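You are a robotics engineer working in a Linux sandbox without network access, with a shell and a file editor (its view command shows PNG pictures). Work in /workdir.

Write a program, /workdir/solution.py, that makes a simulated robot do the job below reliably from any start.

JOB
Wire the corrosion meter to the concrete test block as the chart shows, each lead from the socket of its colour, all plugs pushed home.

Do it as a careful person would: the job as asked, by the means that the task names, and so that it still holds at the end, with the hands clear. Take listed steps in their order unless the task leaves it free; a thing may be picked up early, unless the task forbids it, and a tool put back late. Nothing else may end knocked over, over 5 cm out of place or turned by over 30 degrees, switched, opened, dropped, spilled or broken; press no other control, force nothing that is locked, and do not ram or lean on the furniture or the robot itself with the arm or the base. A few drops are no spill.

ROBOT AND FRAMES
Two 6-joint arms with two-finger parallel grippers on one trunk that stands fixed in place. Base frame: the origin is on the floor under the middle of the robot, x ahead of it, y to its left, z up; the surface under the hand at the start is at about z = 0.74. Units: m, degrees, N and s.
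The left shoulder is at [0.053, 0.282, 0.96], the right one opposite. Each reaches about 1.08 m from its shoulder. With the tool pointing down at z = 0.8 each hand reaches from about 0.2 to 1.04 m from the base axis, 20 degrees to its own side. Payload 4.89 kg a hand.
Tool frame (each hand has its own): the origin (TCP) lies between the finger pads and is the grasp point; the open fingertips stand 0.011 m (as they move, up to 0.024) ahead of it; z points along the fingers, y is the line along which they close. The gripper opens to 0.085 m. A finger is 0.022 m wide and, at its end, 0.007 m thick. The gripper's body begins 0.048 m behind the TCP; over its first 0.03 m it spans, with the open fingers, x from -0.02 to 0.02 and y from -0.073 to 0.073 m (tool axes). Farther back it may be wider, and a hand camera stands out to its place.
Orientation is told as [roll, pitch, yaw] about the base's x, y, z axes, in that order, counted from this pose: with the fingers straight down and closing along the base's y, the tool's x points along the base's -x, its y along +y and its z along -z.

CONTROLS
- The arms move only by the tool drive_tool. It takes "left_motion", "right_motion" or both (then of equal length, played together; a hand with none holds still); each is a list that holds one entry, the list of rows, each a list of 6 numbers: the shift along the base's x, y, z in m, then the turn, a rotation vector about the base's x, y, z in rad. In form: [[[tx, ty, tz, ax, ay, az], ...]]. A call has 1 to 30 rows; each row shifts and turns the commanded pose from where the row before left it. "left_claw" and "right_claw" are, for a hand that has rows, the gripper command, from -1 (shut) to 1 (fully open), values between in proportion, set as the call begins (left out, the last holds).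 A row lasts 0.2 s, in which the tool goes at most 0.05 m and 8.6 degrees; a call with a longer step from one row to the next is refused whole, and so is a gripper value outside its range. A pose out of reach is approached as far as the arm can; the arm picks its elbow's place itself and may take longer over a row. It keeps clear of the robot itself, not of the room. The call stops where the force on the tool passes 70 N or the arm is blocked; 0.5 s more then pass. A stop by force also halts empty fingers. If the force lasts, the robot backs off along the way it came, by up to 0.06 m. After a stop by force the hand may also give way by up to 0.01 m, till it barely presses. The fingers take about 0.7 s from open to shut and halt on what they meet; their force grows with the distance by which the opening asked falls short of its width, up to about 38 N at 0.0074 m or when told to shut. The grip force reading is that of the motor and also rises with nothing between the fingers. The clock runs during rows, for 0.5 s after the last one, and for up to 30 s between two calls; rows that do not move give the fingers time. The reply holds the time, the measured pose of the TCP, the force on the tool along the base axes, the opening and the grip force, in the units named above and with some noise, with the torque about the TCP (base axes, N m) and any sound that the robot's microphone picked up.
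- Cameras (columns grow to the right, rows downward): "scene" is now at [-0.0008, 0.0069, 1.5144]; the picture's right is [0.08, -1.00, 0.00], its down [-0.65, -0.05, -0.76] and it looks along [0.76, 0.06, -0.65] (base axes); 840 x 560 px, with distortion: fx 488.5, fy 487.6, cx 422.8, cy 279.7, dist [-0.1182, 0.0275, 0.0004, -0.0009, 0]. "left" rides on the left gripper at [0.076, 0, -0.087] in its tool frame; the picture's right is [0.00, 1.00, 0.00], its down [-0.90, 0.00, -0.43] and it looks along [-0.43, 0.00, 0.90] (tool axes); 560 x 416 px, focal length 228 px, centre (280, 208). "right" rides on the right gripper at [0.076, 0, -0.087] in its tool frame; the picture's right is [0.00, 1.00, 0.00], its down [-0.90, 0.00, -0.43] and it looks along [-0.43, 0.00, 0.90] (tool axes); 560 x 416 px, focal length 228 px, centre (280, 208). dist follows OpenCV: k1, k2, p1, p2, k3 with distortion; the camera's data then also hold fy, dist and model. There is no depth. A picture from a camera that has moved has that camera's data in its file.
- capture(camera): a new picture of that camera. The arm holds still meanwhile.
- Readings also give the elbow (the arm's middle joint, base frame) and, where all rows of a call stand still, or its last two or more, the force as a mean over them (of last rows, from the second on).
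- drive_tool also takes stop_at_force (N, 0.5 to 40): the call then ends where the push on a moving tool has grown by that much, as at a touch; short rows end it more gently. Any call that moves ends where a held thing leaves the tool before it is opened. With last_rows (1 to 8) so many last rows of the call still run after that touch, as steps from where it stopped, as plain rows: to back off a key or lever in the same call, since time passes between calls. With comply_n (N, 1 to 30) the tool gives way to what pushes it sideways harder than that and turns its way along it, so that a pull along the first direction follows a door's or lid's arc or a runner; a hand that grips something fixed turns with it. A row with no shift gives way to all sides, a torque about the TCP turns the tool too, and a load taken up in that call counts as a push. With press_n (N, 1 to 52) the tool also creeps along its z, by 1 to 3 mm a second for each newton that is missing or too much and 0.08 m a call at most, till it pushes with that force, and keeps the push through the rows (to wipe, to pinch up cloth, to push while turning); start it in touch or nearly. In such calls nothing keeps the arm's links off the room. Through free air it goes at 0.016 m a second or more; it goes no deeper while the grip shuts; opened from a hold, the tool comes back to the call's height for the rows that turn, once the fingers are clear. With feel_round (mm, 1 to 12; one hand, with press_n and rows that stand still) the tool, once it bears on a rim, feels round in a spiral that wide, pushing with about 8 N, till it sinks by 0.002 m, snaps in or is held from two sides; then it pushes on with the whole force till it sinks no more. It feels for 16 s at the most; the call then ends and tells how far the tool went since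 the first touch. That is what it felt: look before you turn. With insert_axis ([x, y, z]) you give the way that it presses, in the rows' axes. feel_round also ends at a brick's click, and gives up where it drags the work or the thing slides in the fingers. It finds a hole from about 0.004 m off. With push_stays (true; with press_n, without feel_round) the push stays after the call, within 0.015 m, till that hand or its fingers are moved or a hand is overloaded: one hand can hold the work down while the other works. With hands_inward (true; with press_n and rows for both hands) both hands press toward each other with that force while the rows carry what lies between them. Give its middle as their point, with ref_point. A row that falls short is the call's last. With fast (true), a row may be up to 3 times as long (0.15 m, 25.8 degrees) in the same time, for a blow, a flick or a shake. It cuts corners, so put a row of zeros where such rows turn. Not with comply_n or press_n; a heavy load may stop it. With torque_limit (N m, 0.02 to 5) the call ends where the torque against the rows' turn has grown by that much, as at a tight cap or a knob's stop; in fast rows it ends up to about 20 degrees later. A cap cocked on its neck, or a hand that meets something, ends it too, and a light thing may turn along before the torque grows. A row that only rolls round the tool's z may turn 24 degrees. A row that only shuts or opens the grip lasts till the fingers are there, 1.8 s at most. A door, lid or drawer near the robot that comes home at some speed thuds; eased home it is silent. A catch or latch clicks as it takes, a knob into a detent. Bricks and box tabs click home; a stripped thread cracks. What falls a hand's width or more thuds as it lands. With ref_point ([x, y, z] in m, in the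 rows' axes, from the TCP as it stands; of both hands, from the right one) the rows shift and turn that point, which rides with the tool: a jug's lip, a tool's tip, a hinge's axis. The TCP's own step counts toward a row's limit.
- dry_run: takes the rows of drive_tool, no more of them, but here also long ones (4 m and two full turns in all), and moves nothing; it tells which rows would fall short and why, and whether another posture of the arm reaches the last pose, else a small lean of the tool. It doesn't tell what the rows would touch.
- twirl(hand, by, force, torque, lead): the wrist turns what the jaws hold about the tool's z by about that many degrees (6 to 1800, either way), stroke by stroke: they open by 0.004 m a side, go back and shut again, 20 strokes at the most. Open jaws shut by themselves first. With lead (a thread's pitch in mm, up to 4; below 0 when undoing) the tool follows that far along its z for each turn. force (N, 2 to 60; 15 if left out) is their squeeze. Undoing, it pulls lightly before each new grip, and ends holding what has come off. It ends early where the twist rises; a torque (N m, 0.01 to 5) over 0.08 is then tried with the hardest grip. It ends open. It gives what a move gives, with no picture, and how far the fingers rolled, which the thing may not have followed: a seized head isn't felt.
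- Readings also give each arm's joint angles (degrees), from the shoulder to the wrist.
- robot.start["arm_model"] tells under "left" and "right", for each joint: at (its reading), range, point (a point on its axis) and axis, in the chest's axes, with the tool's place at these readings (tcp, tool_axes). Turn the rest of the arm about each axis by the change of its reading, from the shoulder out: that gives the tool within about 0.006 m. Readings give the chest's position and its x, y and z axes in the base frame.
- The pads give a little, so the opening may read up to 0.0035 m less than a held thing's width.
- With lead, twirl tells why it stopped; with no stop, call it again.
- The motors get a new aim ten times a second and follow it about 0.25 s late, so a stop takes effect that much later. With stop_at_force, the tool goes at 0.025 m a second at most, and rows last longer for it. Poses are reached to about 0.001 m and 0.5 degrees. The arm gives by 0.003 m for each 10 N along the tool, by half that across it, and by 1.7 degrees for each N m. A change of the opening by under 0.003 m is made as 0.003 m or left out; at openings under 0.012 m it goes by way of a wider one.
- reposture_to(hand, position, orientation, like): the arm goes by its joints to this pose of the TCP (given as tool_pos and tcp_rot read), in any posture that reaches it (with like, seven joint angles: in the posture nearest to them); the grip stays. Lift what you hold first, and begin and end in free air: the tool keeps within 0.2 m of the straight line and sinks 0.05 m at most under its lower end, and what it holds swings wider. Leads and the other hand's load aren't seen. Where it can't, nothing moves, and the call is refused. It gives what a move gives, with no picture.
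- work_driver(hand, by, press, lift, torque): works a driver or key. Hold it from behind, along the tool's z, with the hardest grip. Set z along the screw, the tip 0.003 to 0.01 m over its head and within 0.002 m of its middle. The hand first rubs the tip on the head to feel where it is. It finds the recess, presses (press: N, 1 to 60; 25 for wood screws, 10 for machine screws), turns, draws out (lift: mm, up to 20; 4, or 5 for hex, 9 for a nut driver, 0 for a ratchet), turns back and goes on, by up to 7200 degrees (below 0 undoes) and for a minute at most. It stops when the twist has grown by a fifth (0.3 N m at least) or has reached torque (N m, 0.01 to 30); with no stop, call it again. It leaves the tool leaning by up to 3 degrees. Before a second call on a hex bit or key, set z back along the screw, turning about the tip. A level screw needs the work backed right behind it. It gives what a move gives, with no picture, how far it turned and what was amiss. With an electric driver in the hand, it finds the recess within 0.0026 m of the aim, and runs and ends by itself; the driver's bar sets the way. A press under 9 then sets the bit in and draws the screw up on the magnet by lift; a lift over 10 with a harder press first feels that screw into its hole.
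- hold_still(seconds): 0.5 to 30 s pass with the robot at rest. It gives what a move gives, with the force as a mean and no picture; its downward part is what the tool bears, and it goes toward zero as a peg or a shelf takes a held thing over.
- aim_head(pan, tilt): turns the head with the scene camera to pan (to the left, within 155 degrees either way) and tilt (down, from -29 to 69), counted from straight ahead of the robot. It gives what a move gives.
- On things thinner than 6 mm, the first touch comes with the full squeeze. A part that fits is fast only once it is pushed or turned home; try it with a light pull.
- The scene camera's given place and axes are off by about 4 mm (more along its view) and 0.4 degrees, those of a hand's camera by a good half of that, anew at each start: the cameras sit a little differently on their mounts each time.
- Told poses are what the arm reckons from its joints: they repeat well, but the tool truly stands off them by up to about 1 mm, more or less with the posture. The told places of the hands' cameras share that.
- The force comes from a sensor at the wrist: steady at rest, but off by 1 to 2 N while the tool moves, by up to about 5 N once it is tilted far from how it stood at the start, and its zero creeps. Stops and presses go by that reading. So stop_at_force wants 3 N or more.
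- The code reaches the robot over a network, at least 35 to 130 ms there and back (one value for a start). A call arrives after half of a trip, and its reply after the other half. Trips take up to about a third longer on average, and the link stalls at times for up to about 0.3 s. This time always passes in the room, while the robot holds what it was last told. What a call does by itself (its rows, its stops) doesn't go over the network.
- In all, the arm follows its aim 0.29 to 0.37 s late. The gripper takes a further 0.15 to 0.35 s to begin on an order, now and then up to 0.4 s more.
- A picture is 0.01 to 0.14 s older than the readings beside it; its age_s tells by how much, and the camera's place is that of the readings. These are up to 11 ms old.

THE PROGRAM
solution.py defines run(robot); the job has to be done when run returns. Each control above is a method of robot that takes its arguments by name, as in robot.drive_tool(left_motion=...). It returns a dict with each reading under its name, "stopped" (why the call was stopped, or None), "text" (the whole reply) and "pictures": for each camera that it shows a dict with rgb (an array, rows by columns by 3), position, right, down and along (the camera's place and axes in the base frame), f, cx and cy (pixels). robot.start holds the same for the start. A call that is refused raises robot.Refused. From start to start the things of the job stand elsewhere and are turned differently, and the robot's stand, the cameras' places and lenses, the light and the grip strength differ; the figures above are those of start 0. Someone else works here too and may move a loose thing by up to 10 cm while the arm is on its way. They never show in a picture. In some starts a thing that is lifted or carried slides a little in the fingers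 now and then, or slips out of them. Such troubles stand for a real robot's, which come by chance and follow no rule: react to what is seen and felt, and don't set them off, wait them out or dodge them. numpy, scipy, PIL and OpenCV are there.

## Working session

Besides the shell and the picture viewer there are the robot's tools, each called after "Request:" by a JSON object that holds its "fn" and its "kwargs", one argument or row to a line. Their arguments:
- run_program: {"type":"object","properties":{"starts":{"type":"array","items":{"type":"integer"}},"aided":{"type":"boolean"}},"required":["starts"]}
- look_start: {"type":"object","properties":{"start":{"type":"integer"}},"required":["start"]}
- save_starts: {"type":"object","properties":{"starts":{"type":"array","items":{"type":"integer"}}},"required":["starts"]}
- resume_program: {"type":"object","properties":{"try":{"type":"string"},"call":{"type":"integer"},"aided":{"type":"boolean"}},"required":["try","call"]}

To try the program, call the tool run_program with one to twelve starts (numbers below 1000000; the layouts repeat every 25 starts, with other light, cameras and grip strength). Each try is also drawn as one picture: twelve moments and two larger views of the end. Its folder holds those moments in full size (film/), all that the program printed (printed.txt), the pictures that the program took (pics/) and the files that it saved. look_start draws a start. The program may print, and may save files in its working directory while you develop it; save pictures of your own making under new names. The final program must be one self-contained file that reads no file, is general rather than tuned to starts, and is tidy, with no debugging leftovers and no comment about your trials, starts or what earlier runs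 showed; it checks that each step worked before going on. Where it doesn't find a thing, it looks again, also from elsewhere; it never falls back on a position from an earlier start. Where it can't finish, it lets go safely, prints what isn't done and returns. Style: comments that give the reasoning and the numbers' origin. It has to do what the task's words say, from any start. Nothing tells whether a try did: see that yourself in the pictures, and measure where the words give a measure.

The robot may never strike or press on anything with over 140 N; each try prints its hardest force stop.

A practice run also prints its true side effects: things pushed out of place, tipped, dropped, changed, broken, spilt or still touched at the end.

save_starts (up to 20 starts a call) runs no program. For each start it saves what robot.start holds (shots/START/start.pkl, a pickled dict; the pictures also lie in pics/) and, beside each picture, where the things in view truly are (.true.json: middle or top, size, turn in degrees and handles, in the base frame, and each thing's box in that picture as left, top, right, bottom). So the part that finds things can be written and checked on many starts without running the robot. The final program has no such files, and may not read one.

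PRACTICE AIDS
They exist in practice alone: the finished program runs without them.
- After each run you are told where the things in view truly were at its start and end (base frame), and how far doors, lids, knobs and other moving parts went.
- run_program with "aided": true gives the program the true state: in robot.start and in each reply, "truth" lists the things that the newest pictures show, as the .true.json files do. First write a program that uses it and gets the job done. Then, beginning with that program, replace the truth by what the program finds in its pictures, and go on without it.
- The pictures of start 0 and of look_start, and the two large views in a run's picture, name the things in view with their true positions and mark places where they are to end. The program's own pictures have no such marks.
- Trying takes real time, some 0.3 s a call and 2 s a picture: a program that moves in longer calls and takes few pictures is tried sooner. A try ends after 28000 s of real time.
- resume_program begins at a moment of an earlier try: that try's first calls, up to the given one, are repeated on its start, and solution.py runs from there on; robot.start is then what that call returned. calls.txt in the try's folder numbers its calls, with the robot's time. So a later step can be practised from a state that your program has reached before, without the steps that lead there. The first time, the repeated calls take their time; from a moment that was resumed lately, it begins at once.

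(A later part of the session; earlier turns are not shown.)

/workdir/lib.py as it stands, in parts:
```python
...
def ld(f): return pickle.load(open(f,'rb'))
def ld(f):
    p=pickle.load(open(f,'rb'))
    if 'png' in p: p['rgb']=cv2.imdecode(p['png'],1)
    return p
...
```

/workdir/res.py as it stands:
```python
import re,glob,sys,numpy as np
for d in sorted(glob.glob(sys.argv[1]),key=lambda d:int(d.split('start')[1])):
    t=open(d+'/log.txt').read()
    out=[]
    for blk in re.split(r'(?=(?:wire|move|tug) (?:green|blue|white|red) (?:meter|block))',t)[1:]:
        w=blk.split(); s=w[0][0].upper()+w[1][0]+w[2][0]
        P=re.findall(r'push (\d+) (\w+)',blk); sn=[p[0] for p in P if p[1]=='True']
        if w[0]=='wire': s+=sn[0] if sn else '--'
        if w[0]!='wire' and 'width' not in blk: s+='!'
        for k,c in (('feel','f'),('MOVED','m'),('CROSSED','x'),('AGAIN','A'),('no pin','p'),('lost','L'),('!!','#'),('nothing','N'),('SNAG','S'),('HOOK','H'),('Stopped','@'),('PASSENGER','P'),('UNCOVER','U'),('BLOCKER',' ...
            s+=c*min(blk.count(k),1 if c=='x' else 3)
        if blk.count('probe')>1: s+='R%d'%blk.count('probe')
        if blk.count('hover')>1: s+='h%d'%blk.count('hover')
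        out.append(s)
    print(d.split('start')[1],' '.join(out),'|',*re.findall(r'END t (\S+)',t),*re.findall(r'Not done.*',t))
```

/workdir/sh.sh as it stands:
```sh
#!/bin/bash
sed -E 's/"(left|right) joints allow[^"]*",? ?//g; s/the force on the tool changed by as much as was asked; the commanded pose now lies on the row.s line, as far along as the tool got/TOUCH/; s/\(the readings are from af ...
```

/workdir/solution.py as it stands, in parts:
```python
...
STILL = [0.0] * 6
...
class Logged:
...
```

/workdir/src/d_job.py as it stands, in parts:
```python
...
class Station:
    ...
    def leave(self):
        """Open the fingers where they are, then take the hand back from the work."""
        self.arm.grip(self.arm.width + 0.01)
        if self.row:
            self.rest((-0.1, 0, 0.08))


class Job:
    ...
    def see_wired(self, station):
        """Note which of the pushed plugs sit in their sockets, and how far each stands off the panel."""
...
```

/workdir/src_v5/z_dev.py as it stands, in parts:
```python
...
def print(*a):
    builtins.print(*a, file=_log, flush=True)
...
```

Request:
{"fn": "run_program", "kwargs": {
  "starts": [12022,13022,12010,13010,12005,12024,12017,12023,12012,12018,12006,12003],
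  "aided": true
}}

```text
start 12022: the program ran to its end; ended at 750 s after 317 calls; force stops 0; side effects: none; picture: runs/020_start12022/film.png
truly, at the start (base frame, m): meter lead middle [0.725, -0.173, 0.742]; banana plug middle [0.677, 0.116, 0.746], turned 89.0 degrees; banana plug middle [0.772, -0.462, 0.746], turned 79.0 degrees; meter lead middle [0.735, 0.04, 0.743]; banana plug middle [0.696, 0.325, 0.746], turned -7.0 degrees; banana plug middle [0.796, -0.231, 0.747], turned -55.0 degrees; meter lead middle [0.648, -0.099, 0.742]; banana plug middle [0.619, 0.192, 0.746], turned 72.0 degrees; banana plug middle [0.677, -0.391, 0.746], turned 100.0 degrees; meter lead middle [0.768, -0.065, 0.743]; banana plug middle [0.773, 0.226, 0.746], turned 101.0 degrees; banana plug middle [0.768, -0.357, 0.746], turned 166.0 degrees
truly, at the end (base frame, m): meter lead middle [0.707, -0.052, 0.756]; banana plug middle [0.808, 0.16, 0.79], turned -24.0 degrees; banana plug middle [0.808, -0.26, 0.79], turned 115.0 degrees; meter lead middle [0.718, -0.115, 0.758]; banana plug middle [0.808, 0.11, 0.79], turned 73.0 degrees; banana plug middle [0.808, -0.31, 0.79], turned -110.0 degrees; meter lead middle [0.662, -0.053, 0.759]; banana plug middle [0.808, 0.06, 0.79], turned 70.0 degrees; banana plug middle [0.808, -0.16, 0.79], turned 123.0 degrees; meter lead middle [0.724, -0.053, 0.766]; banana plug middle [0.808, 0.01, 0.79], turned 108.0 degrees; banana plug middle [0.808, -0.21, 0.79], turned -91.0 degrees; spool spacer middle [0.67, 0.491, 0.747], turned 90.0 degrees; guard rod middle [0.876, 0.472, 0.818], turned 90.0 degrees
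END t 750.4 [4, 4]

start 13022: the program ran to its end; ended at 709 s after 297 calls; force stops 0; side effects: none; picture: runs/020_start13022/film.png
truly, at the start (base frame, m): meter lead middle [0.725, -0.173, 0.742]; banana plug middle [0.677, 0.116, 0.746], turned 89.0 degrees; banana plug middle [0.772, -0.462, 0.746], turned 79.0 degrees; meter lead middle [0.735, 0.04, 0.743]; banana plug middle [0.696, 0.325, 0.746], turned -7.0 degrees; banana plug middle [0.796, -0.231, 0.747], turned -55.0 degrees; meter lead middle [0.648, -0.099, 0.742]; banana plug middle [0.619, 0.192, 0.746], turned 72.0 degrees; banana plug middle [0.677, -0.391, 0.746], turned 100.0 degrees; meter lead middle [0.768, -0.065, 0.743]; banana plug middle [0.773, 0.226, 0.746], turned 101.0 degrees; banana plug middle [0.768, -0.357, 0.746], turned 166.0 degrees; spool spacer middle [0.67, 0.491, 0.747], turned 90.0 degrees; guard rod middle [0.876, 0.472, 0.818], turned 90.0 degrees; spool spacer middle [0.735, 0.522, 0.747], turned 90.0 degrees; spool spacer middle [0.67, 0.553, 0.747], turned 90.0 degrees
truly, at the end (base frame, m): meter lead middle [0.71, -0.058, 0.757]; banana plug middle [0.808, 0.16, 0.79], turned 98.0 degrees; banana plug middle [0.808, -0.26, 0.79], turned -161.0 degrees; meter lead middle [0.718, -0.116, 0.759]; banana plug middle [0.808, 0.11, 0.79], turned 69.0 degrees; banana plug middle [0.808, -0.31, 0.79], turned 28.0 degrees; meter lead middle [0.663, -0.058, 0.759]; banana plug middle [0.808, 0.06, 0.79], turned 65.0 degrees; banana plug middle [0.808, -0.16, 0.79], turned 115.0 degrees; meter lead middle [0.722, -0.088, 0.763]; banana plug middle [0.808, 0.01, 0.79], turned 82.0 degrees; banana plug middle [0.808, -0.21, 0.79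], turned 96.0 degrees; spool spacer middle [0.67, 0.491, 0.747], turned 90.0 degrees; guard rod middle [0.876, 0.472, 0.818], turned 90.0 degrees
END t 709.5 [4, 4]

start 12010: the program ran to its end; ended at 798 s after 337 calls; force stops 0; side effects: none; picture: runs/020_start12010/film.png
truly, at the start (base frame, m): meter lead middle [0.721, -0.231, 0.746]; banana plug middle [0.794, 0.052, 0.746], turned -102.0 degrees; banana plug middle [0.654, -0.518, 0.746], turned -17.0 degrees; meter lead middle [0.708, -0.082, 0.745]; banana plug middle [0.656, 0.206, 0.746], turned 14.0 degrees; banana plug middle [0.756, -0.368, 0.746], turned -159.0 degrees; meter lead middle [0.611, -0.22, 0.742]; banana plug middle [0.604, 0.073, 0.746], turned 67.0 degrees; banana plug middle [0.619, -0.513, 0.746], turned 95.0 degrees; meter lead middle [0.749, -0.076, 0.743]; banana plug middle [0.758, 0.216, 0.746], turned 38.0 degrees; banana plug middle [0.723, -0.367, 0.747], turned -93.0 degrees; spool spacer middle [0.67, 0.391, 0.747], turned 90.0 degrees; guard rod middle [0.876, 0.371, 0.818], turned 90.0 degrees
truly, at the end (base frame, m): meter lead middle [0.723, -0.162, 0.758]; banana plug middle [0.808, 0.06, 0.79], turned -132.0 degrees; banana plug middle [0.808, -0.36, 0.79], turned 90.0 degrees; meter lead middle [0.723, -0.196, 0.759]; banana plug middle [0.808, 0.01, 0.79], turned -56.0 degrees; banana plug middle [0.808, -0.41, 0.79], turned -90.0 degrees; meter lead middle [0.662, -0.149, 0.759]; banana plug middle [0.808, -0.04, 0.79], turned 39.0 degrees; banana plug middle [0.808, -0.26, 0.79], turned 177.0 degrees; meter lead middle [0.732, -0.14, 0.756]; banana plug middle [0.808, -0.09, 0.79], turned 98.0 degrees; banana plug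 middle [0.808, -0.31, 0.79], turned 77.0 degrees; guard rod middle [0.876, 0.371, 0.818], turned 90.0 degrees
END t 797.8 [4, 4]

start 13010: the program ran to its end; ended at 753 s after 321 calls; force stops 0; side effects: none; picture: runs/020_start13010/film.png
truly, at the start (base frame, m): meter lead middle [0.721, -0.231, 0.746]; banana plug middle [0.794, 0.052, 0.746], turned -102.0 degrees; banana plug middle [0.654, -0.518, 0.746], turned -17.0 degrees; meter lead middle [0.708, -0.082, 0.745]; banana plug middle [0.656, 0.206, 0.746], turned 14.0 degrees; banana plug middle [0.756, -0.368, 0.746], turned -159.0 degrees; meter lead middle [0.611, -0.22, 0.742]; banana plug middle [0.604, 0.073, 0.746], turned 67.0 degrees; banana plug middle [0.619, -0.513, 0.746], turned 95.0 degrees; meter lead middle [0.749, -0.076, 0.743]; banana plug middle [0.758, 0.216, 0.746], turned 38.0 degrees; banana plug middle [0.723, -0.367, 0.747], turned -93.0 degrees; spool spacer middle [0.67, 0.391, 0.747], turned 90.0 degrees
truly, at the end (base frame, m): meter lead middle [0.718, -0.166, 0.759]; banana plug middle [0.808, 0.06, 0.79], turned -93.0 degrees; banana plug middle [0.808, -0.36, 0.79], turned 90.0 degrees; meter lead middle [0.717, -0.195, 0.762]; banana plug middle [0.808, 0.01, 0.79], turned -90.0 degrees; banana plug middle [0.808, -0.41, 0.79], turned -43.0 degrees; meter lead middle [0.662, -0.149, 0.759]; banana plug middle [0.808, -0.04, 0.79], turned 66.0 degrees; banana plug middle [0.808, -0.26, 0.79], turned -165.0 degrees; meter lead middle [0.731, -0.147, 0.758]; banana plug middle [0.808, -0.09, 0.79], turned 90.0 degrees; banana plug middle [0.808, -0.31, 0.79], turned 97.0 degrees; spool spacer middle [0.67, 0.391, 0.747],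 turned 90.0 degrees; guard rod middle [0.876, 0.371, 0.818], turned 90.0 degrees
END t 752.7 [4, 4]

start 12005: the program ran to its end; ended at 690 s after 290 calls; force stops 0; side effects: none; picture: runs/020_start12005/film.png
truly, at the start (base frame, m): meter lead middle [0.732, -0.156, 0.744]; banana plug middle [0.667, 0.118, 0.746], turned -73.0 degrees; banana plug middle [0.784, -0.438, 0.746], turned -78.0 degrees; meter lead middle [0.737, 0.003, 0.743]; banana plug middle [0.714, 0.295, 0.746], turned 59.0 degrees; banana plug middle [0.738, -0.288, 0.746], turned -70.0 degrees; meter lead middle [0.631, -0.014, 0.742]; banana plug middle [0.629, 0.279, 0.746], turned 67.0 degrees; banana plug middle [0.634, -0.307, 0.746], turned 94.0 degrees; meter lead middle [0.703, -0.103, 0.743]; banana plug middle [0.701, 0.189, 0.746], turned 45.0 degrees; banana plug middle [0.706, -0.394, 0.746], turned 162.0 degrees
truly, at the end (base frame, m): meter lead middle [0.71, -0.056, 0.757]; banana plug middle [0.808, 0.16, 0.79], turned 94.0 degrees; banana plug middle [0.808, -0.26, 0.79], turned 150.0 degrees; meter lead middle [0.703, -0.106, 0.758]; banana plug middle [0.808, 0.11, 0.79], turned 7.0 degrees; banana plug middle [0.808, -0.31, 0.79], turned 69.0 degrees; meter lead middle [0.662, -0.041, 0.76]; banana plug middle [0.808, 0.06, 0.79], turned 30.0 degrees; meter lead middle [0.663, -0.088, 0.759]; banana plug middle [0.808, 0.01, 0.79], turned 83.0 degrees; banana plug middle [0.808, -0.21, 0.79], turned 102.0 degrees; spool spacer middle [0.67, 0.491, 0.747], turned 90.0 degrees; guard rod middle [0.876, 0.472, 0.818], turned 90.0 degrees
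END t 690.1 [4, 4]

start 12024: the program ran to its end; ended at 729 s after 300 calls; force stops 0; side effects: none; picture: runs/020_start12024/film.png
truly, at the start (base frame, m): meter lead middle [0.675, -0.125, 0.742]; banana plug middle [0.68, 0.168, 0.746], turned 82.0 degrees; banana plug middle [0.67, -0.418, 0.746], turned 69.0 degrees; meter lead middle [0.726, 0.015, 0.742]; banana plug middle [0.768, 0.303, 0.746], turned -11.0 degrees; banana plug middle [0.689, -0.274, 0.746], turned -34.0 degrees; meter lead middle [0.61, -0.031, 0.742]; banana plug middle [0.612, 0.262, 0.746], turned 66.0 degrees; banana plug middle [0.607, -0.324, 0.746], turned 93.0 degrees; meter lead middle [0.763, -0.149, 0.742]; banana plug middle [0.721, 0.134, 0.747], turned -72.0 degrees; banana plug middle [0.772, -0.435, 0.746], turned -146.0 degrees
truly, at the end (base frame, m): meter lead middle [0.7, -0.054, 0.759]; banana plug middle [0.808, 0.16, 0.79], turned 67.0 degrees; banana plug middle [0.808, -0.26, 0.79], turned -114.0 degrees; meter lead middle [0.704, -0.095, 0.757]; banana plug middle [0.808, 0.11, 0.79], turned 79.0 degrees; banana plug middle [0.808, -0.31, 0.79], turned -179.0 degrees; meter lead middle [0.662, -0.05, 0.759]; banana plug middle [0.808, 0.06, 0.79], turned 28.0 degrees; banana plug middle [0.808, -0.16, 0.79], turned -131.0 degrees; meter lead middle [0.664, -0.115, 0.759]; banana plug middle [0.808, 0.01, 0.79], turned -39.0 degrees; banana plug middle [0.808, -0.21, 0.79], turned -114.0 degrees; spool spacer middle [0.67, 0.491, 0.747], turned 90.0 degrees; guard rod middle [0.876, 0.471, 0.818], turned 90.0 degrees
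END t 729.0 [4, 4]

start 12017: the program ran to its end; ended at 730 s after 306 calls; force stops 0; side effects: none; picture: runs/020_start12017/film.png
truly, at the start (base frame, m): meter lead middle [0.669, -0.141, 0.742]; banana plug middle [0.657, 0.152, 0.746], turned 70.0 degrees; banana plug middle [0.678, -0.434, 0.746], turned 75.0 degrees; meter lead middle [0.741, 0.016, 0.742]; banana plug middle [0.708, 0.303, 0.746], turned 14.0 degrees; banana plug middle [0.778, -0.272, 0.746], turned 21.0 degrees; meter lead middle [0.677, -0.155, 0.743]; banana plug middle [0.616, 0.127, 0.746], turned 150.0 degrees; banana plug middle [0.715, -0.441, 0.746], turned 27.0 degrees; meter lead middle [0.748, -0.07, 0.744]; banana plug middle [0.768, 0.222, 0.746], turned 145.0 degrees; banana plug middle [0.724, -0.361, 0.746], turned 147.0 degrees; guard rod middle [0.876, 0.471, 0.818], turned 90.0 degrees; spool spacer middle [0.67, 0.491, 0.747], turned 90.0 degrees
truly, at the end (base frame, m): meter lead middle [0.7, -0.054, 0.759]; banana plug middle [0.808, 0.16, 0.79], turned -94.0 degrees; banana plug middle [0.808, -0.26, 0.79], turned 147.0 degrees; meter lead middle [0.712, -0.099, 0.756]; banana plug middle [0.808, 0.11, 0.79], turned 86.0 degrees; banana plug middle [0.808, -0.31, 0.79], turned 36.0 degrees; meter lead middle [0.673, -0.083, 0.763]; banana plug middle [0.808, 0.06, 0.79], turned -57.0 degrees; banana plug middle [0.808, -0.16, 0.79], turned 100.0 degrees; meter lead middle [0.689, -0.048, 0.761]; banana plug middle [0.808, 0.01, 0.79], turned 11.0 degrees; banana plug middle [0.808, -0.21, 0.79], turned -90.0 degrees; guard rod middle [0.876, 0.471, 0.818], turned 90.0 degrees
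END t 730.4 [4, 4]

start 12023: the program ran to its end; ended at 709 s after 297 calls; force stops 0; side effects: none; picture: runs/020_start12023/film.png
truly, at the start (base frame, m): meter lead middle [0.724, -0.173, 0.743]; banana plug middle [0.677, 0.115, 0.746], turned 16.0 degrees; banana plug middle [0.766, -0.462, 0.746], turned 166.0 degrees; meter lead middle [0.733, 0.046, 0.743]; banana plug middle [0.709, 0.333, 0.746], turned -8.0 degrees; banana plug middle [0.762, -0.242, 0.746], turned -126.0 degrees; meter lead middle [0.64, -0.138, 0.742]; banana plug middle [0.637, 0.155, 0.746], turned 67.0 degrees; banana plug middle [0.643, -0.431, 0.746], turned 94.0 degrees; meter lead middle [0.753, -0.032, 0.743]; banana plug middle [0.768, 0.259, 0.746], turned 85.0 degrees; banana plug middle [0.73, -0.323, 0.746], turned 130.0 degrees
truly, at the end (base frame, m): meter lead middle [0.711, -0.064, 0.758]; banana plug middle [0.808, 0.16, 0.79], turned 77.0 degrees; banana plug middle [0.808, -0.26, 0.79], turned 134.0 degrees; meter lead middle [0.712, -0.102, 0.756]; banana plug middle [0.808, 0.11, 0.79], turned 84.0 degrees; banana plug middle [0.808, -0.31, 0.79], turned 76.0 degrees; meter lead middle [0.662, -0.056, 0.76]; banana plug middle [0.808, 0.06, 0.79], turned -49.0 degrees; banana plug middle [0.808, -0.16, 0.79], turned 143.0 degrees; meter lead middle [0.694, -0.037, 0.759]; banana plug middle [0.808, 0.01, 0.79], turned 59.0 degrees; banana plug middle [0.808, -0.21, 0.79], turned 116.0 degrees; spool spacer middle [0.67, 0.491, 0.747], turned 90.0 degrees; guard rod middle [0.876, 0.471, 0.818], turned 90.0 degrees
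END t 708.6 [4, 4]

start 12012: the program ran to its end; ended at 737 s after 311 calls; force stops 0; side effects: none; picture: runs/020_start12012/film.png
truly, at the start (base frame, m): meter lead middle [0.695, 0.101, 0.744]; banana plug middle [0.713, 0.39, 0.746], turned -9.0 degrees; banana plug middle [0.673, -0.187, 0.749], turned -178.0 degrees; meter lead middle [0.75, 0.077, 0.742]; banana plug middle [0.757, 0.37, 0.746], turned 78.0 degrees; banana plug middle [0.704, -0.21, 0.746], turned 34.0 degrees; meter lead middle [0.686, -0.03, 0.743]; banana plug middle [0.684, 0.257, 0.747], turned -90.0 degrees; banana plug middle [0.684, -0.32, 0.746], turned -38.0 degrees; meter lead middle [0.77, -0.1, 0.742]; banana plug middle [0.776, 0.193, 0.746], turned 67.0 degrees; banana plug middle [0.762, -0.393, 0.746], turned 125.0 degrees
truly, at the end (base frame, m): meter lead middle [0.702, 0.0, 0.759]; banana plug middle [0.808, 0.21, 0.79], turned 87.0 degrees; banana plug middle [0.808, -0.21, 0.79], turned -94.0 degrees; meter lead middle [0.705, -0.051, 0.757]; banana plug middle [0.808, 0.16, 0.79], turned 84.0 degrees; banana plug middle [0.808, -0.26, 0.79], turned 2.0 degrees; meter lead middle [0.663, -0.006, 0.759]; banana plug middle [0.808, 0.11, 0.79], turned 68.0 degrees; banana plug middle [0.808, -0.11, 0.79], turned 128.0 degrees; meter lead middle [0.666, -0.065, 0.76]; banana plug middle [0.808, 0.06, 0.79], turned 78.0 degrees; banana plug middle [0.808, -0.16, 0.79], turned 106.0 degrees; spool spacer middle [0.67, 0.541, 0.747], turned 90.0 degrees; guard rod middle [0.876, 0.521, 0.818], turned 90.0 degrees
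END t 737.0 [4, 4]

start 12018: the program ran to its end; ended at 719 s after 311 calls; force stops 0; side effects: none; picture: runs/020_start12018/film.png
truly, at the start (base frame, m): meter lead middle [0.66, 0.011, 0.743]; banana plug middle [0.646, 0.301, 0.746], turned -128.0 degrees; banana plug middle [0.675, -0.277, 0.746], turned -177.0 degrees; meter lead middle [0.76, 0.06, 0.742]; banana plug middle [0.8, 0.342, 0.746], turned -7.0 degrees; banana plug middle [0.701, -0.214, 0.746], turned 17.0 degrees; meter lead middle [0.668, -0.127, 0.746]; banana plug middle [0.646, 0.16, 0.747], turned -90.0 degrees; banana plug middle [0.666, -0.412, 0.746], turned -49.0 degrees; meter lead middle [0.769, -0.061, 0.743]; banana plug middle [0.803, 0.221, 0.746], turned 140.0 degrees; banana plug middle [0.726, -0.343, 0.746], turned -130.0 degrees; spool spacer middle [0.67, 0.491, 0.747], turned 90.0 degrees
truly, at the end (base frame, m): meter lead middle [0.702, -0.049, 0.76]; banana plug middle [0.808, 0.16, 0.79], turned 74.0 degrees; banana plug middle [0.808, -0.26, 0.79], turned 157.0 degrees; meter lead middle [0.746, -0.106, 0.757]; banana plug middle [0.808, 0.11, 0.79], turned 34.0 degrees; banana plug middle [0.808, -0.31, 0.79], turned 119.0 degrees; meter lead middle [0.711, -0.093, 0.765]; banana plug middle [0.808, 0.06, 0.79], turned 40.0 degrees; banana plug middle [0.808, -0.16, 0.79], turned 96.0 degrees; meter lead middle [0.736, -0.069, 0.758]; banana plug middle [0.808, 0.01, 0.79], turned 77.0 degrees; banana plug middle [0.808, -0.21, 0.79], turned 158.0 degrees; guard rod middle [0.876, 0.471, 0.818], turned 90.0 degrees
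END t 719.4 [4, 4]

start 12006: the program ran to its end; ended at 713 s after 311 calls; force stops 0; side effects: none; picture: runs/020_start12006/film.png
truly, at the start (base frame, m): meter lead middle [0.7, -0.167, 0.742]; banana plug middle [0.662, 0.123, 0.746], turned 92.0 degrees; banana plug middle [0.739, -0.458, 0.746], turned 79.0 degrees; meter lead middle [0.775, -0.058, 0.742]; banana plug middle [0.771, 0.233, 0.746], turned 8.0 degrees; banana plug middle [0.774, -0.348, 0.746], turned 166.0 degrees; meter lead middle [0.612, -0.112, 0.742]; banana plug middle [0.623, 0.18, 0.746], turned 64.0 degrees; banana plug middle [0.601, -0.405, 0.746], turned 92.0 degrees; meter lead middle [0.766, -0.155, 0.743]; banana plug middle [0.724, 0.134, 0.746], turned 19.0 degrees; banana plug middle [0.81, -0.443, 0.746], turned 176.0 degrees
truly, at the end (base frame, m): meter lead middle [0.702, -0.053, 0.759]; banana plug middle [0.808, 0.16, 0.79], turned 60.0 degrees; banana plug middle [0.808, -0.26, 0.79], turned -109.0 degrees; meter lead middle [0.705, -0.097, 0.758]; banana plug middle [0.808, 0.11, 0.79], turned 67.0 degrees; banana plug middle [0.808, -0.31, 0.79], turned -9.0 degrees; meter lead middle [0.662, -0.057, 0.76]; banana plug middle [0.808, 0.06, 0.79], turned 71.0 degrees; banana plug middle [0.808, -0.16, 0.79], turned 126.0 degrees; meter lead middle [0.668, -0.123, 0.759]; banana plug middle [0.808, 0.01, 0.79], turned 71.0 degrees; banana plug middle [0.808, -0.21, 0.79], turned 138.0 degrees; guard rod middle [0.876, 0.472, 0.818], turned 90.0 degrees
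END t 712.6 [4, 4]

start 12003: the program ran to its end; ended at 752 s after 318 calls; force stops 0; side effects: none; picture: runs/020_start12003/film.png
truly, at the start (base frame, m): meter lead middle [0.639, 0.025, 0.743]; banana plug middle [0.673, 0.314, 0.746], turned 24.0 degrees; banana plug middle [0.603, -0.265, 0.746], turned 175.0 degrees; meter lead middle [0.79, 0.045, 0.744]; banana plug middle [0.812, 0.337, 0.746], turned 3.0 degrees; banana plug middle [0.784, -0.246, 0.749], turned -177.0 degrees; meter lead middle [0.644, -0.097, 0.743]; banana plug middle [0.628, 0.195, 0.746], turned -46.0 degrees; banana plug middle [0.662, -0.388, 0.746], turned 108.0 degrees; meter lead middle [0.788, -0.108, 0.743]; banana plug middle [0.781, 0.182, 0.747], turned -93.0 degrees; banana plug middle [0.802, -0.398, 0.746], turned 2.0 degrees
truly, at the end (base frame, m): meter lead middle [0.7, -0.051, 0.764]; banana plug middle [0.808, 0.16, 0.79], turned 45.0 degrees; banana plug middle [0.808, -0.26, 0.79], turned -162.0 degrees; meter lead middle [0.703, -0.099, 0.758]; banana plug middle [0.808, 0.11, 0.79], turned -6.0 degrees; banana plug middle [0.808, -0.31, 0.79], turned 8.0 degrees; meter lead middle [0.67, -0.077, 0.757]; banana plug middle [0.808, 0.06, 0.79], turned 33.0 degrees; banana plug middle [0.808, -0.16, 0.79], turned 172.0 degrees; meter lead middle [0.705, -0.1, 0.759]; banana plug middle [0.808, 0.01, 0.79], turned 119.0 degrees; banana plug middle [0.808, -0.21, 0.79], turned 106.0 degrees; spool spacer middle [0.67, 0.491, 0.747], turned 90.0 degrees; guard rod middle [0.876, 0.471, 0.818], turned 90.0 degrees
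END t 751.7 [4, 4]
```

```bash
cd /workdir && python3 res.py 'runs/020*'; python3 - <<'EOF'
from lib import *
d='runs/020_start12005'
f=sorted(glob.glob(d+'/shot*see_wired.pkl'))[-1]; print(f,[x['centre'] for x in ld(f)['truth'] if x['name']=='banana plug'])
EOF
```

```text
12003 Mgb Mbb Wwb34mp Mrmx Wrm28f Wwm20 Mrb Wrb28f Wgb20 Mbm Wbm20 Wgm20 Mbb Wbb20 | 751.7
12005 Mgm Mbb Wwb20 Mrm Wrm28f Wwm20 Wrb20 Mgb Wgb20 Wbm20 Wgm28f Wbb28f | 690.1
12006 Mgm Mbb Wwb28f Wrm28f Wwm20 Mrb Wrb34fm Wgb28f Mbm Wbm20f Wgm20f Mbb Wbb28f | 712.6
12010 Mgm MbbB Mbb Mgm Mbb Wwb20 Mrm Wrm20 Wwm20 Wrb20 Wgb20 Wbm20 Mgm Wgm20 Mbb Wbb20 | 797.8
12012 Mgb Mbb Wwb20f Mrm Wrm34f Wwm20 Mrb Wrb20 Wgb28f Mbm Wbm34f Wgm20 Wbb20 | 737.0
12017 Mgm Mbb Wwb28f Mrm Mrm Wrm34f Wwm20 Wrb20 Wgb20 Wbm28f Wgm20f Mbb Wbb28f | 730.4
12018 Mbb Mgbx Wwb20 MrmB Mrm Wrm20 Wwm20 Wrb20 Wgb20 Mbm Wbm20 Wgm20 Mbb Wbb20 | 719.4
12022 Mgm Mbb Mbm Wwb20 Mrm Wrm20m Wwm20 Mrb Wrb28f Mgb Wgb20 Wbm28f Wgm20 Wbb20 | 750.4
12023 Mgm Mbb Wwb20 Mrm Wrm20 Wwm20 Wrb20 Mgb Wgb20 Wbm20 Wgm20 Mbb Wbb20 | 708.6
12024 Mgm Mbb Wwb34f Wrm28f Wwm20 Mrb Wrb20 Wgb20f Mbm Wbm20f Wgm20f Wbb28f | 729.0
13010 Mgm MbbB Mbb Mgm Wwb20f Wrm34f Wwm20 Wrb34f Wgb20 Wbm20 Mgm Wgm28f Mbb Wbb20 | 752.7
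13022 Mgm Mbb Wwb28f Mrm Wrm20 Wwm20 MrbB Mrb Wrb20 Wgb20 Wbm20 Wgm28f Wbb20 | 709.5
runs/020_start12005/shot074_right_see_wired.pkl [[0.808, 0.16, 0.79], [0.808, -0.26, 0.79], [0.808, 0.11, 0.79], [0.808, -0.31, 0.79], [0.808, 0.06, 0.79], [0.808, -0.16, 0.79], [0.808, 0.01, 0.79], [0.808, -0.21, 0.79]]
```

View /workdir/runs/020_start12005/film.png

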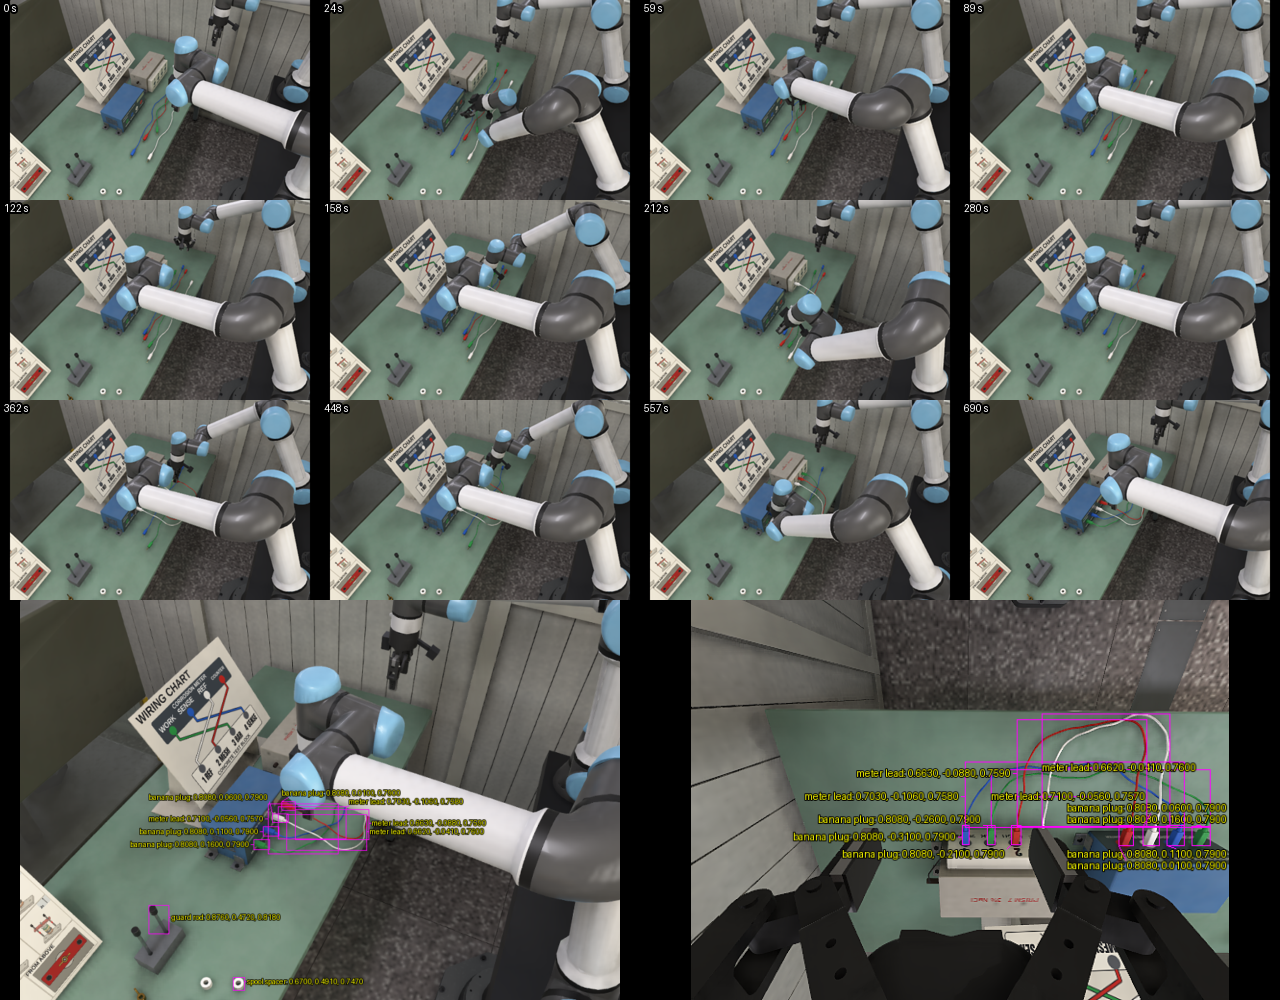

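```bash
cd /workdir && rm -rf src_v6 && cp -r src src_v6 && sed -i 's/self.rest((-0.1, 0, 0.08))/self.rest((-0.03, 0, 0.08))/' src/d_job.py && ./build.sh && cat >> solution.py <<'EOF'


# fault injection (practice only): drop the held plug part way through a carry
_plain = Logged.__getattr__
_rng = np.random.default_rng()
_drops = [0]
def _faulty(s, name):
    call = _plain(s, name)
    if name != "drive_tool": return call
    def maybe(**k):
        h = "left" if "left_motion" in k else "right"
        names = [f.name for f in traceback.extract_stack()]
        held = s.last[h + "_gripper_force"] > 15 and s.last[h + "_width"] > 0.01
        if not (held and "carry" in names and "put_back" not in names and "withdraw" not in names and _drops[0] < 3 and _rng.random() < 0.1):
            return call(**k)
        _drops[0] += 1
        rows = k[h + "_motion"][0]; n = int(_rng.integers(1, len(rows) + 1))
        call(**{**k, h + "_motion": [rows[:n]]})
        call(**{h + "_motion": [[STILL] * 4], h + "_claw": -0.2})
        r = dict(call(**{h + "_motion": [[STILL]], h + "_claw": -1}))
        print("   DROP", names[-5:-3], r[h + "_tool_pos"], r[h + "_width"])
        r["stopped"] = "the held thing left the tool"
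        return r
    return maybe
Logged.__getattr__ = _faulty
EOF
sed -i "s/('BLOCKER','B')/('BLOCKER','B'),('DROP','D')/" res.py; grep -h "'right_claw': -1\|'left_claw': -1" runs/020_start12005/detail.txt | head -2 | ./sh.sh
```

```text
1353 solution.py
40 l 66.1 {'left_claw': -1.0} [0.6733, 0.1068, 0.7698] [-0.1, -13.1, 116.4] [0.0, 0.5, -0.1] 0.0127 36.5 []
55 r 103.9 {'right_claw': -1.0} [0.7381, -0.2765, 0.7695] [-0.2, -13.3, -86.4] [0.4, 0.1, 0.5] 0.0127 37.0 []
```

Request:
{"fn": "run_program", "kwargs": {
  "starts": [14000,14002,14007,14011,14013,14016,14019,14021],
  "aided": true
}}

```text
start 14000: the program ran to its end; ended at 919 s after 380 calls; force stops 0; side effects: none; picture: runs/021_start14000/film.png
truly, at the start (base frame, m): meter lead middle [0.687, 0.054, 0.743]; banana plug middle [0.717, 0.343, 0.746], turned 36.0 degrees; banana plug middle [0.657, -0.235, 0.746], turned -177.0 degrees; meter lead middle [0.782, 0.06, 0.742]; banana plug middle [0.818, 0.351, 0.746], turned 54.0 degrees; banana plug middle [0.747, -0.231, 0.746], turned 78.0 degrees; meter lead middle [0.644, -0.151, 0.742]; banana plug middle [0.64, 0.142, 0.746], turned 65.0 degrees; banana plug middle [0.648, -0.444, 0.746], turned 94.0 degrees; meter lead middle [0.702, -0.036, 0.743]; banana plug middle [0.702, 0.256, 0.746], turned -66.0 degrees; banana plug middle [0.723, -0.327, 0.746], turned 146.0 degrees
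truly, at the end (base frame, m): meter lead middle [0.701, -0.051, 0.761]; banana plug middle [0.808, 0.16, 0.79], turned 68.0 degrees; banana plug middle [0.808, -0.26, 0.79], turned 102.0 degrees; meter lead middle [0.707, -0.108, 0.757]; banana plug middle [0.808, 0.11, 0.79], turned 84.0 degrees; banana plug middle [0.808, -0.31, 0.79], turned 61.0 degrees; meter lead middle [0.661, -0.052, 0.761]; banana plug middle [0.808, 0.06, 0.79], turned 0.0 degrees; banana plug middle [0.808, -0.16, 0.79], turned 122.0 degrees; meter lead middle [0.678, -0.07, 0.759]; banana plug middle [0.808, 0.01, 0.79], turned 79.0 degrees; banana plug middle [0.808, -0.21, 0.79], turned 99.0 degrees; guard rod middle [0.876, 0.471, 0.818], turned 90.0 degrees; spool spacer middle [0.67, 0.491, 0.747], turned 90.0 degrees
END t 918.5 [4, 4]

start 14002: the program ran to its end; ended at 881 s after 397 calls; force stops 0; side effects: none; picture: runs/021_start14002/film.png
truly, at the start (base frame, m): meter lead middle [0.815, 0.071, 0.743]; banana plug middle [0.78, 0.359, 0.746], turned -142.0 degrees; banana plug middle [0.861, -0.215, 0.746], turned -34.0 degrees; meter lead middle [0.827, -0.034, 0.743]; banana plug middle [0.803, 0.256, 0.749], turned -166.0 degrees; banana plug middle [0.842, -0.325, 0.746], turned 6.0 degrees; meter lead middle [0.685, 0.114, 0.742]; banana plug middle [0.696, 0.407, 0.746], turned 64.0 degrees; banana plug middle [0.675, -0.179, 0.746], turned 92.0 degrees; meter lead middle [0.77, -0.022, 0.742]; banana plug middle [0.734, 0.268, 0.746], turned 73.0 degrees; banana plug middle [0.806, -0.313, 0.746], turned 133.0 degrees; spool spacer middle [0.719, 0.542, 0.747], turned 90.0 degrees; guard rod middle [0.925, 0.523, 0.818],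 turned 90.0 degrees; spool spacer middle [0.784, 0.573, 0.747], turned 90.0 degrees; spool spacer middle [0.719, 0.604, 0.747], turned 90.0 degrees
truly, at the end (base frame, m): meter lead middle [0.758, -0.005, 0.757]; banana plug middle [0.857, 0.211, 0.79], turned 75.0 degrees; banana plug middle [0.858, -0.209, 0.79], turned -77.0 degrees; meter lead middle [0.752, -0.052, 0.758]; banana plug middle [0.857, 0.161, 0.79], turned 50.0 degrees; banana plug middle [0.858, -0.259, 0.79], turned 9.0 degrees; meter lead middle [0.712, 0.009, 0.759]; banana plug middle [0.857, 0.111, 0.79], turned 1.0 degrees; banana plug middle [0.858, -0.109, 0.79], turned 162.0 degrees; meter lead middle [0.713, -0.052, 0.759]; banana plug middle [0.857, 0.061, 0.79], turned 78.0 degrees; banana plug middle [0.858, -0.159, 0.79], turned 112.0 degrees; guard rod middle [0.925, 0.523, 0.818], turned 90.0 degrees; spool spacer middle [0.719, 0.542, 0.747], turned 90.0 degrees
END t 881.1 [4, 4]

start 14007: the program ran to its end; ended at 834 s after 363 calls; force stops 0; side effects: none; picture: runs/021_start14007/film.png
truly, at the start (base frame, m): meter lead middle [0.66, -0.025, 0.742]; banana plug middle [0.657, 0.265, 0.746], turned -55.0 degrees; banana plug middle [0.657, -0.316, 0.746], turned -23.0 degrees; meter lead middle [0.793, -0.03, 0.742]; banana plug middle [0.805, 0.263, 0.746], turned 58.0 degrees; banana plug middle [0.78, -0.322, 0.746], turned 82.0 degrees; meter lead middle [0.61, -0.194, 0.742]; banana plug middle [0.638, 0.088, 0.746], turned -28.0 degrees; banana plug middle [0.604, -0.482, 0.746], turned 101.0 degrees; meter lead middle [0.725, -0.079, 0.742]; banana plug middle [0.745, 0.213, 0.746], turned 62.0 degrees; banana plug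 middle [0.705, -0.371, 0.746], turned 122.0 degrees; guard rod middle [0.876, 0.422, 0.818], turned 90.0 degrees; spool spacer middle [0.67, 0.441, 0.747], turned 90.0 degrees; spool spacer middle [0.735, 0.472, 0.747], turned 90.0 degrees; guard rod middle [0.876, 0.48, 0.818], turned 90.0 degrees
truly, at the end (base frame, m): meter lead middle [0.701, -0.102, 0.759]; banana plug middle [0.808, 0.11, 0.79], turned 69.0 degrees; banana plug middle [0.808, -0.31, 0.79], turned -84.0 degrees; meter lead middle [0.705, -0.145, 0.758]; banana plug middle [0.808, 0.06, 0.79], turned 72.0 degrees; banana plug middle [0.808, -0.36, 0.79], turned -113.0 degrees; meter lead middle [0.666, -0.121, 0.76]; banana plug middle [0.808, 0.01, 0.79], turned 141.0 degrees; banana plug middle [0.808, -0.21, 0.79], turned -173.0 degrees; meter lead middle [0.663, -0.136, 0.76]; banana plug middle [0.808, -0.04, 0.79], turned 74.0 degrees; banana plug middle [0.808, -0.26, 0.79], turned -108.0 degrees; guard rod middle [0.876, 0.422, 0.818], turned 90.0 degrees; spool spacer middle [0.67, 0.441, 0.747], turned 90.0 degrees
END t 834.4 [4, 4]

start 14011: the program ran to its end; ended at 964 s after 402 calls; force stops 0; side effects: none; picture: runs/021_start14011/film.png
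truly, at the start (base frame, m): meter lead middle [0.683, -0.079, 0.742]; banana plug middle [0.727, 0.208, 0.746], turned 50.0 degrees; banana plug middle [0.679, -0.372, 0.746], turned 73.0 degrees; meter lead middle [0.785, 0.069, 0.742]; banana plug middle [0.77, 0.362, 0.746], turned 68.0 degrees; banana plug middle [0.801, -0.223, 0.746], turned 81.0 degrees; meter lead middle [0.649, 0.008, 0.742]; banana plug middle [0.668, 0.301, 0.746], turned 58.0 degrees; banana plug middle [0.632, -0.284, 0.746], turned 87.0 degrees; meter lead middle [0.763, -0.134, 0.743]; banana plug middle [0.809, 0.156, 0.747], turned -108.0 degrees; banana plug middle [0.745, -0.426, 0.746], turned 105.0 degrees; guard rod middle [0.876, 0.471, 0.818], turned 90.0 degrees; spool spacer middle [0.67, 0.491, 0.747], turned 90.0 degrees; guard rod middle [0.876, 0.53, 0.818], turned 90.0 degrees; spool spacer middle [0.735, 0.522, 0.747], turned 90.0 degrees
truly, at the end (base frame, m): meter lead middle [0.707, -0.061, 0.757]; banana plug middle [0.808, 0.16, 0.79], turned 64.0 degrees; banana plug middle [0.808, -0.26, 0.79], turned 102.0 degrees; meter lead middle [0.702, -0.095, 0.758]; banana plug middle [0.808, 0.11, 0.79], turned -79.0 degrees; banana plug middle [0.808, -0.31, 0.79], turned -154.0 degrees; meter lead middle [0.662, -0.039, 0.76]; banana plug middle [0.808, 0.06, 0.79], turned 30.0 degrees; banana plug middle [0.808, -0.16, 0.79], turned 116.0 degrees; meter lead middle [0.666, -0.121, 0.759]; banana plug middle [0.808, 0.01, 0.79], turned 74.0 degrees; banana plug middle [0.808, -0.21, 0.79], turned 113.0 degrees; guard rod middle [0.876, 0.471, 0.818], turned 90.0 degrees; spool spacer middle [0.67, 0.491, 0.747], turned 90.0 degrees
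END t 964.1 [4, 4]

start 14013: the program ran to its end; ended at 781 s after 338 calls; force stops 0; side effects: none; picture: runs/021_start14013/film.png
truly, at the start (base frame, m): meter lead middle [0.688, 0.127, 0.742]; banana plug middle [0.716, 0.419, 0.746], turned 81.0 degrees; banana plug middle [0.66, -0.164, 0.746], turned 63.0 degrees; meter lead middle [0.782, 0.003, 0.742]; banana plug middle [0.763, 0.296, 0.746], turned 64.0 degrees; banana plug middle [0.8, -0.289, 0.746], turned 89.0 degrees; meter lead middle [0.703, -0.068, 0.743]; banana plug middle [0.651, 0.22, 0.746], turned 152.0 degrees; banana plug middle [0.735, -0.359, 0.746], turned 53.0 degrees; meter lead middle [0.705, -0.028, 0.742]; banana plug middle [0.72, 0.264, 0.746], turned 37.0 degrees; banana plug middle [0.69, -0.319, 0.746], turned 147.0 degrees; spool spacer middle [0.67, 0.591, 0.747], turned 90.0 degrees
truly, at the end (base frame, m): meter lead middle [0.696, 0.046, 0.764]; banana plug middle [0.808, 0.26, 0.79], turned 169.0 degrees; banana plug middle [0.808, -0.16, 0.79], turned -146.0 degrees; meter lead middle [0.704, -0.005, 0.757]; banana plug middle [0.808, 0.21, 0.79], turned 84.0 degrees; banana plug middle [0.808, -0.21, 0.79], turned 109.0 degrees; meter lead middle [0.693, -0.009, 0.759]; banana plug middle [0.808, 0.16, 0.79], turned -19.0 degrees; banana plug middle [0.808, -0.06, 0.79], turned 151.0 degrees; meter lead middle [0.678, 0.008, 0.76]; banana plug middle [0.808, 0.11, 0.79], turned 76.0 degrees; banana plug middle [0.808, -0.11, 0.79], turned 132.0 degrees; guard rod middle [0.876, 0.571, 0.818], turned 90.0 degrees
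END t 780.4 [4, 4]

start 14016: the program ran to its end; ended at 829 s after 347 calls; force stops 0; side effects: none; picture: runs/021_start14016/film.png
truly, at the start (base frame, m): meter lead middle [0.684, 0.126, 0.743]; banana plug middle [0.663, 0.416, 0.746], turned 177.0 degrees; banana plug middle [0.705, -0.165, 0.746], turned 2.0 degrees; meter lead middle [0.854, 0.15, 0.742]; banana plug middle [0.848, 0.443, 0.746], turned 62.0 degrees; banana plug middle [0.86, -0.143, 0.746], turned 86.0 degrees; meter lead middle [0.673, 0.024, 0.742]; banana plug middle [0.702, 0.315, 0.746], turned 46.0 degrees; banana plug middle [0.665, -0.27, 0.746], turned 91.0 degrees; meter lead middle [0.765, 0.024, 0.742]; banana plug middle [0.776, 0.317, 0.746], turned 64.0 degrees; banana plug middle [0.756, -0.269, 0.746], turned 124.0 degrees; spool spacer middle [0.72, 0.591, 0.747], turned 90.0 degrees; guard rod middle [0.926, 0.572, 0.818], turned 90.0 degrees; spool spacer middle [0.785, 0.622, 0.747], turned 90.0 degrees
truly, at the end (base frame, m): meter lead middle [0.751, 0.051, 0.761]; banana plug middle [0.858, 0.26, 0.79], turned 75.0 degrees; banana plug middle [0.858, -0.16, 0.79], turned 109.0 degrees; meter lead middle [0.753, -0.001, 0.758]; banana plug middle [0.858, 0.21, 0.79], turned 76.0 degrees; banana plug middle [0.858, -0.21, 0.79], turned 3.0 degrees; meter lead middle [0.712, 0.042, 0.758]; banana plug middle [0.858, 0.16, 0.79], turned 57.0 degrees; banana plug middle [0.858, -0.06, 0.79], turned -111.0 degrees; meter lead middle [0.712, 0.013, 0.759]; banana plug middle [0.858, 0.11, 0.79], turned 77.0 degrees; banana plug middle [0.858, -0.11, 0.79], turned 118.0 degrees; guard rod middle [0.926, 0.572, 0.818], turned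 90.0 degrees; spool spacer middle [0.72, 0.591, 0.747], turned 90.0 degrees
END t 829.3 [4, 4]

start 14019: the program ran to its end; ended at 829 s after 355 calls; force stops 0; side effects: none; picture: runs/021_start14019/film.png
truly, at the start (base frame, m): meter lead middle [0.757, -0.091, 0.742]; banana plug middle [0.708, 0.198, 0.746], turned 107.0 degrees; banana plug middle [0.805, -0.38, 0.746], turned 99.0 degrees; meter lead middle [0.713, -0.076, 0.744]; banana plug middle [0.666, 0.211, 0.746], turned -21.0 degrees; banana plug middle [0.764, -0.361, 0.747], turned -75.0 degrees; meter lead middle [0.627, -0.209, 0.742]; banana plug middle [0.614, 0.084, 0.746], turned 69.0 degrees; banana plug middle [0.64, -0.502, 0.746], turned 96.0 degrees; meter lead middle [0.741, -0.259, 0.742]; banana plug middle [0.717, 0.028, 0.746], turned -66.0 degrees; banana plug middle [0.764, -0.549, 0.746], turned -180.0 degrees; spool spacer middle [0.67, 0.391, 0.747], turned 90.0 degrees; guard rod middle [0.876, 0.372, 0.818], turned 90.0 degrees
truly, at the end (base frame, m): meter lead middle [0.703, -0.154, 0.758]; banana plug middle [0.808, 0.06, 0.79], turned 147.0 degrees; banana plug middle [0.808, -0.36, 0.79], turned -141.0 degrees; meter lead middle [0.699, -0.199, 0.76]; banana plug middle [0.808, 0.01, 0.79], turned 74.0 degrees; banana plug middle [0.808, -0.41, 0.79], turned 56.0 degrees; meter lead middle [0.662, -0.146, 0.759]; banana plug middle [0.808, -0.04, 0.79], turned -37.0 degrees; banana plug middle [0.808, -0.26, 0.79], turned -121.0 degrees; meter lead middle [0.693, -0.241, 0.765]; banana plug middle [0.808, -0.09, 0.79], turned 63.0 degrees; banana plug middle [0.808, -0.31, 0.79], turned -93.0 degrees; guard rod middle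 [0.876, 0.372, 0.818], turned 90.0 degrees; spool spacer middle [0.67, 0.391, 0.747], turned 90.0 degrees
END t 828.8 [4, 4]

start 14021: the program ran to its end; ended at 825 s after 351 calls; force stops 0; side effects: none; picture: runs/021_start14021/film.png
truly, at the start (base frame, m): meter lead middle [0.704, 0.048, 0.742]; banana plug middle [0.735, 0.339, 0.746], turned 127.0 degrees; banana plug middle [0.672, -0.243, 0.746], turned 68.0 degrees; meter lead middle [0.779, 0.006, 0.742]; banana plug middle [0.778, 0.299, 0.746], turned 59.0 degrees; banana plug middle [0.78, -0.287, 0.746], turned 84.0 degrees; meter lead middle [0.641, -0.1, 0.742]; banana plug middle [0.646, 0.193, 0.746], turned 70.0 degrees; banana plug middle [0.637, -0.393, 0.746], turned 92.0 degrees; meter lead middle [0.744, -0.144, 0.743]; banana plug middle [0.663, 0.133, 0.747], turned -59.0 degrees; banana plug middle [0.788, -0.433, 0.746], turned 174.0 degrees; guard rod middle [0.876, 0.471, 0.818], turned 90.0 degrees; spool spacer middle [0.67, 0.491, 0.747], turned 90.0 degrees
truly, at the end (base frame, m): meter lead middle [0.702, -0.054, 0.759]; banana plug middle [0.808, 0.16, 0.79], turned 88.0 degrees; banana plug middle [0.808, -0.26, 0.79], turned -93.0 degrees; meter lead middle [0.702, -0.094, 0.76]; banana plug middle [0.808, 0.11, 0.79], turned 75.0 degrees; banana plug middle [0.808, -0.31, 0.79], turned -134.0 degrees; meter lead middle [0.662, -0.057, 0.759]; banana plug middle [0.808, 0.06, 0.79], turned 68.0 degrees; banana plug middle [0.808, -0.16, 0.79], turned 104.0 degrees; meter lead middle [0.706, -0.157, 0.76]; banana plug middle [0.808, 0.01, 0.79], turned 79.0 degrees; banana plug middle [0.808, -0.21, 0.79], turned 147.0 degrees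; spool spacer middle [0.67, 0.491, 0.747], turned 90.0 degrees
END t 825.4 [4, 4]
```

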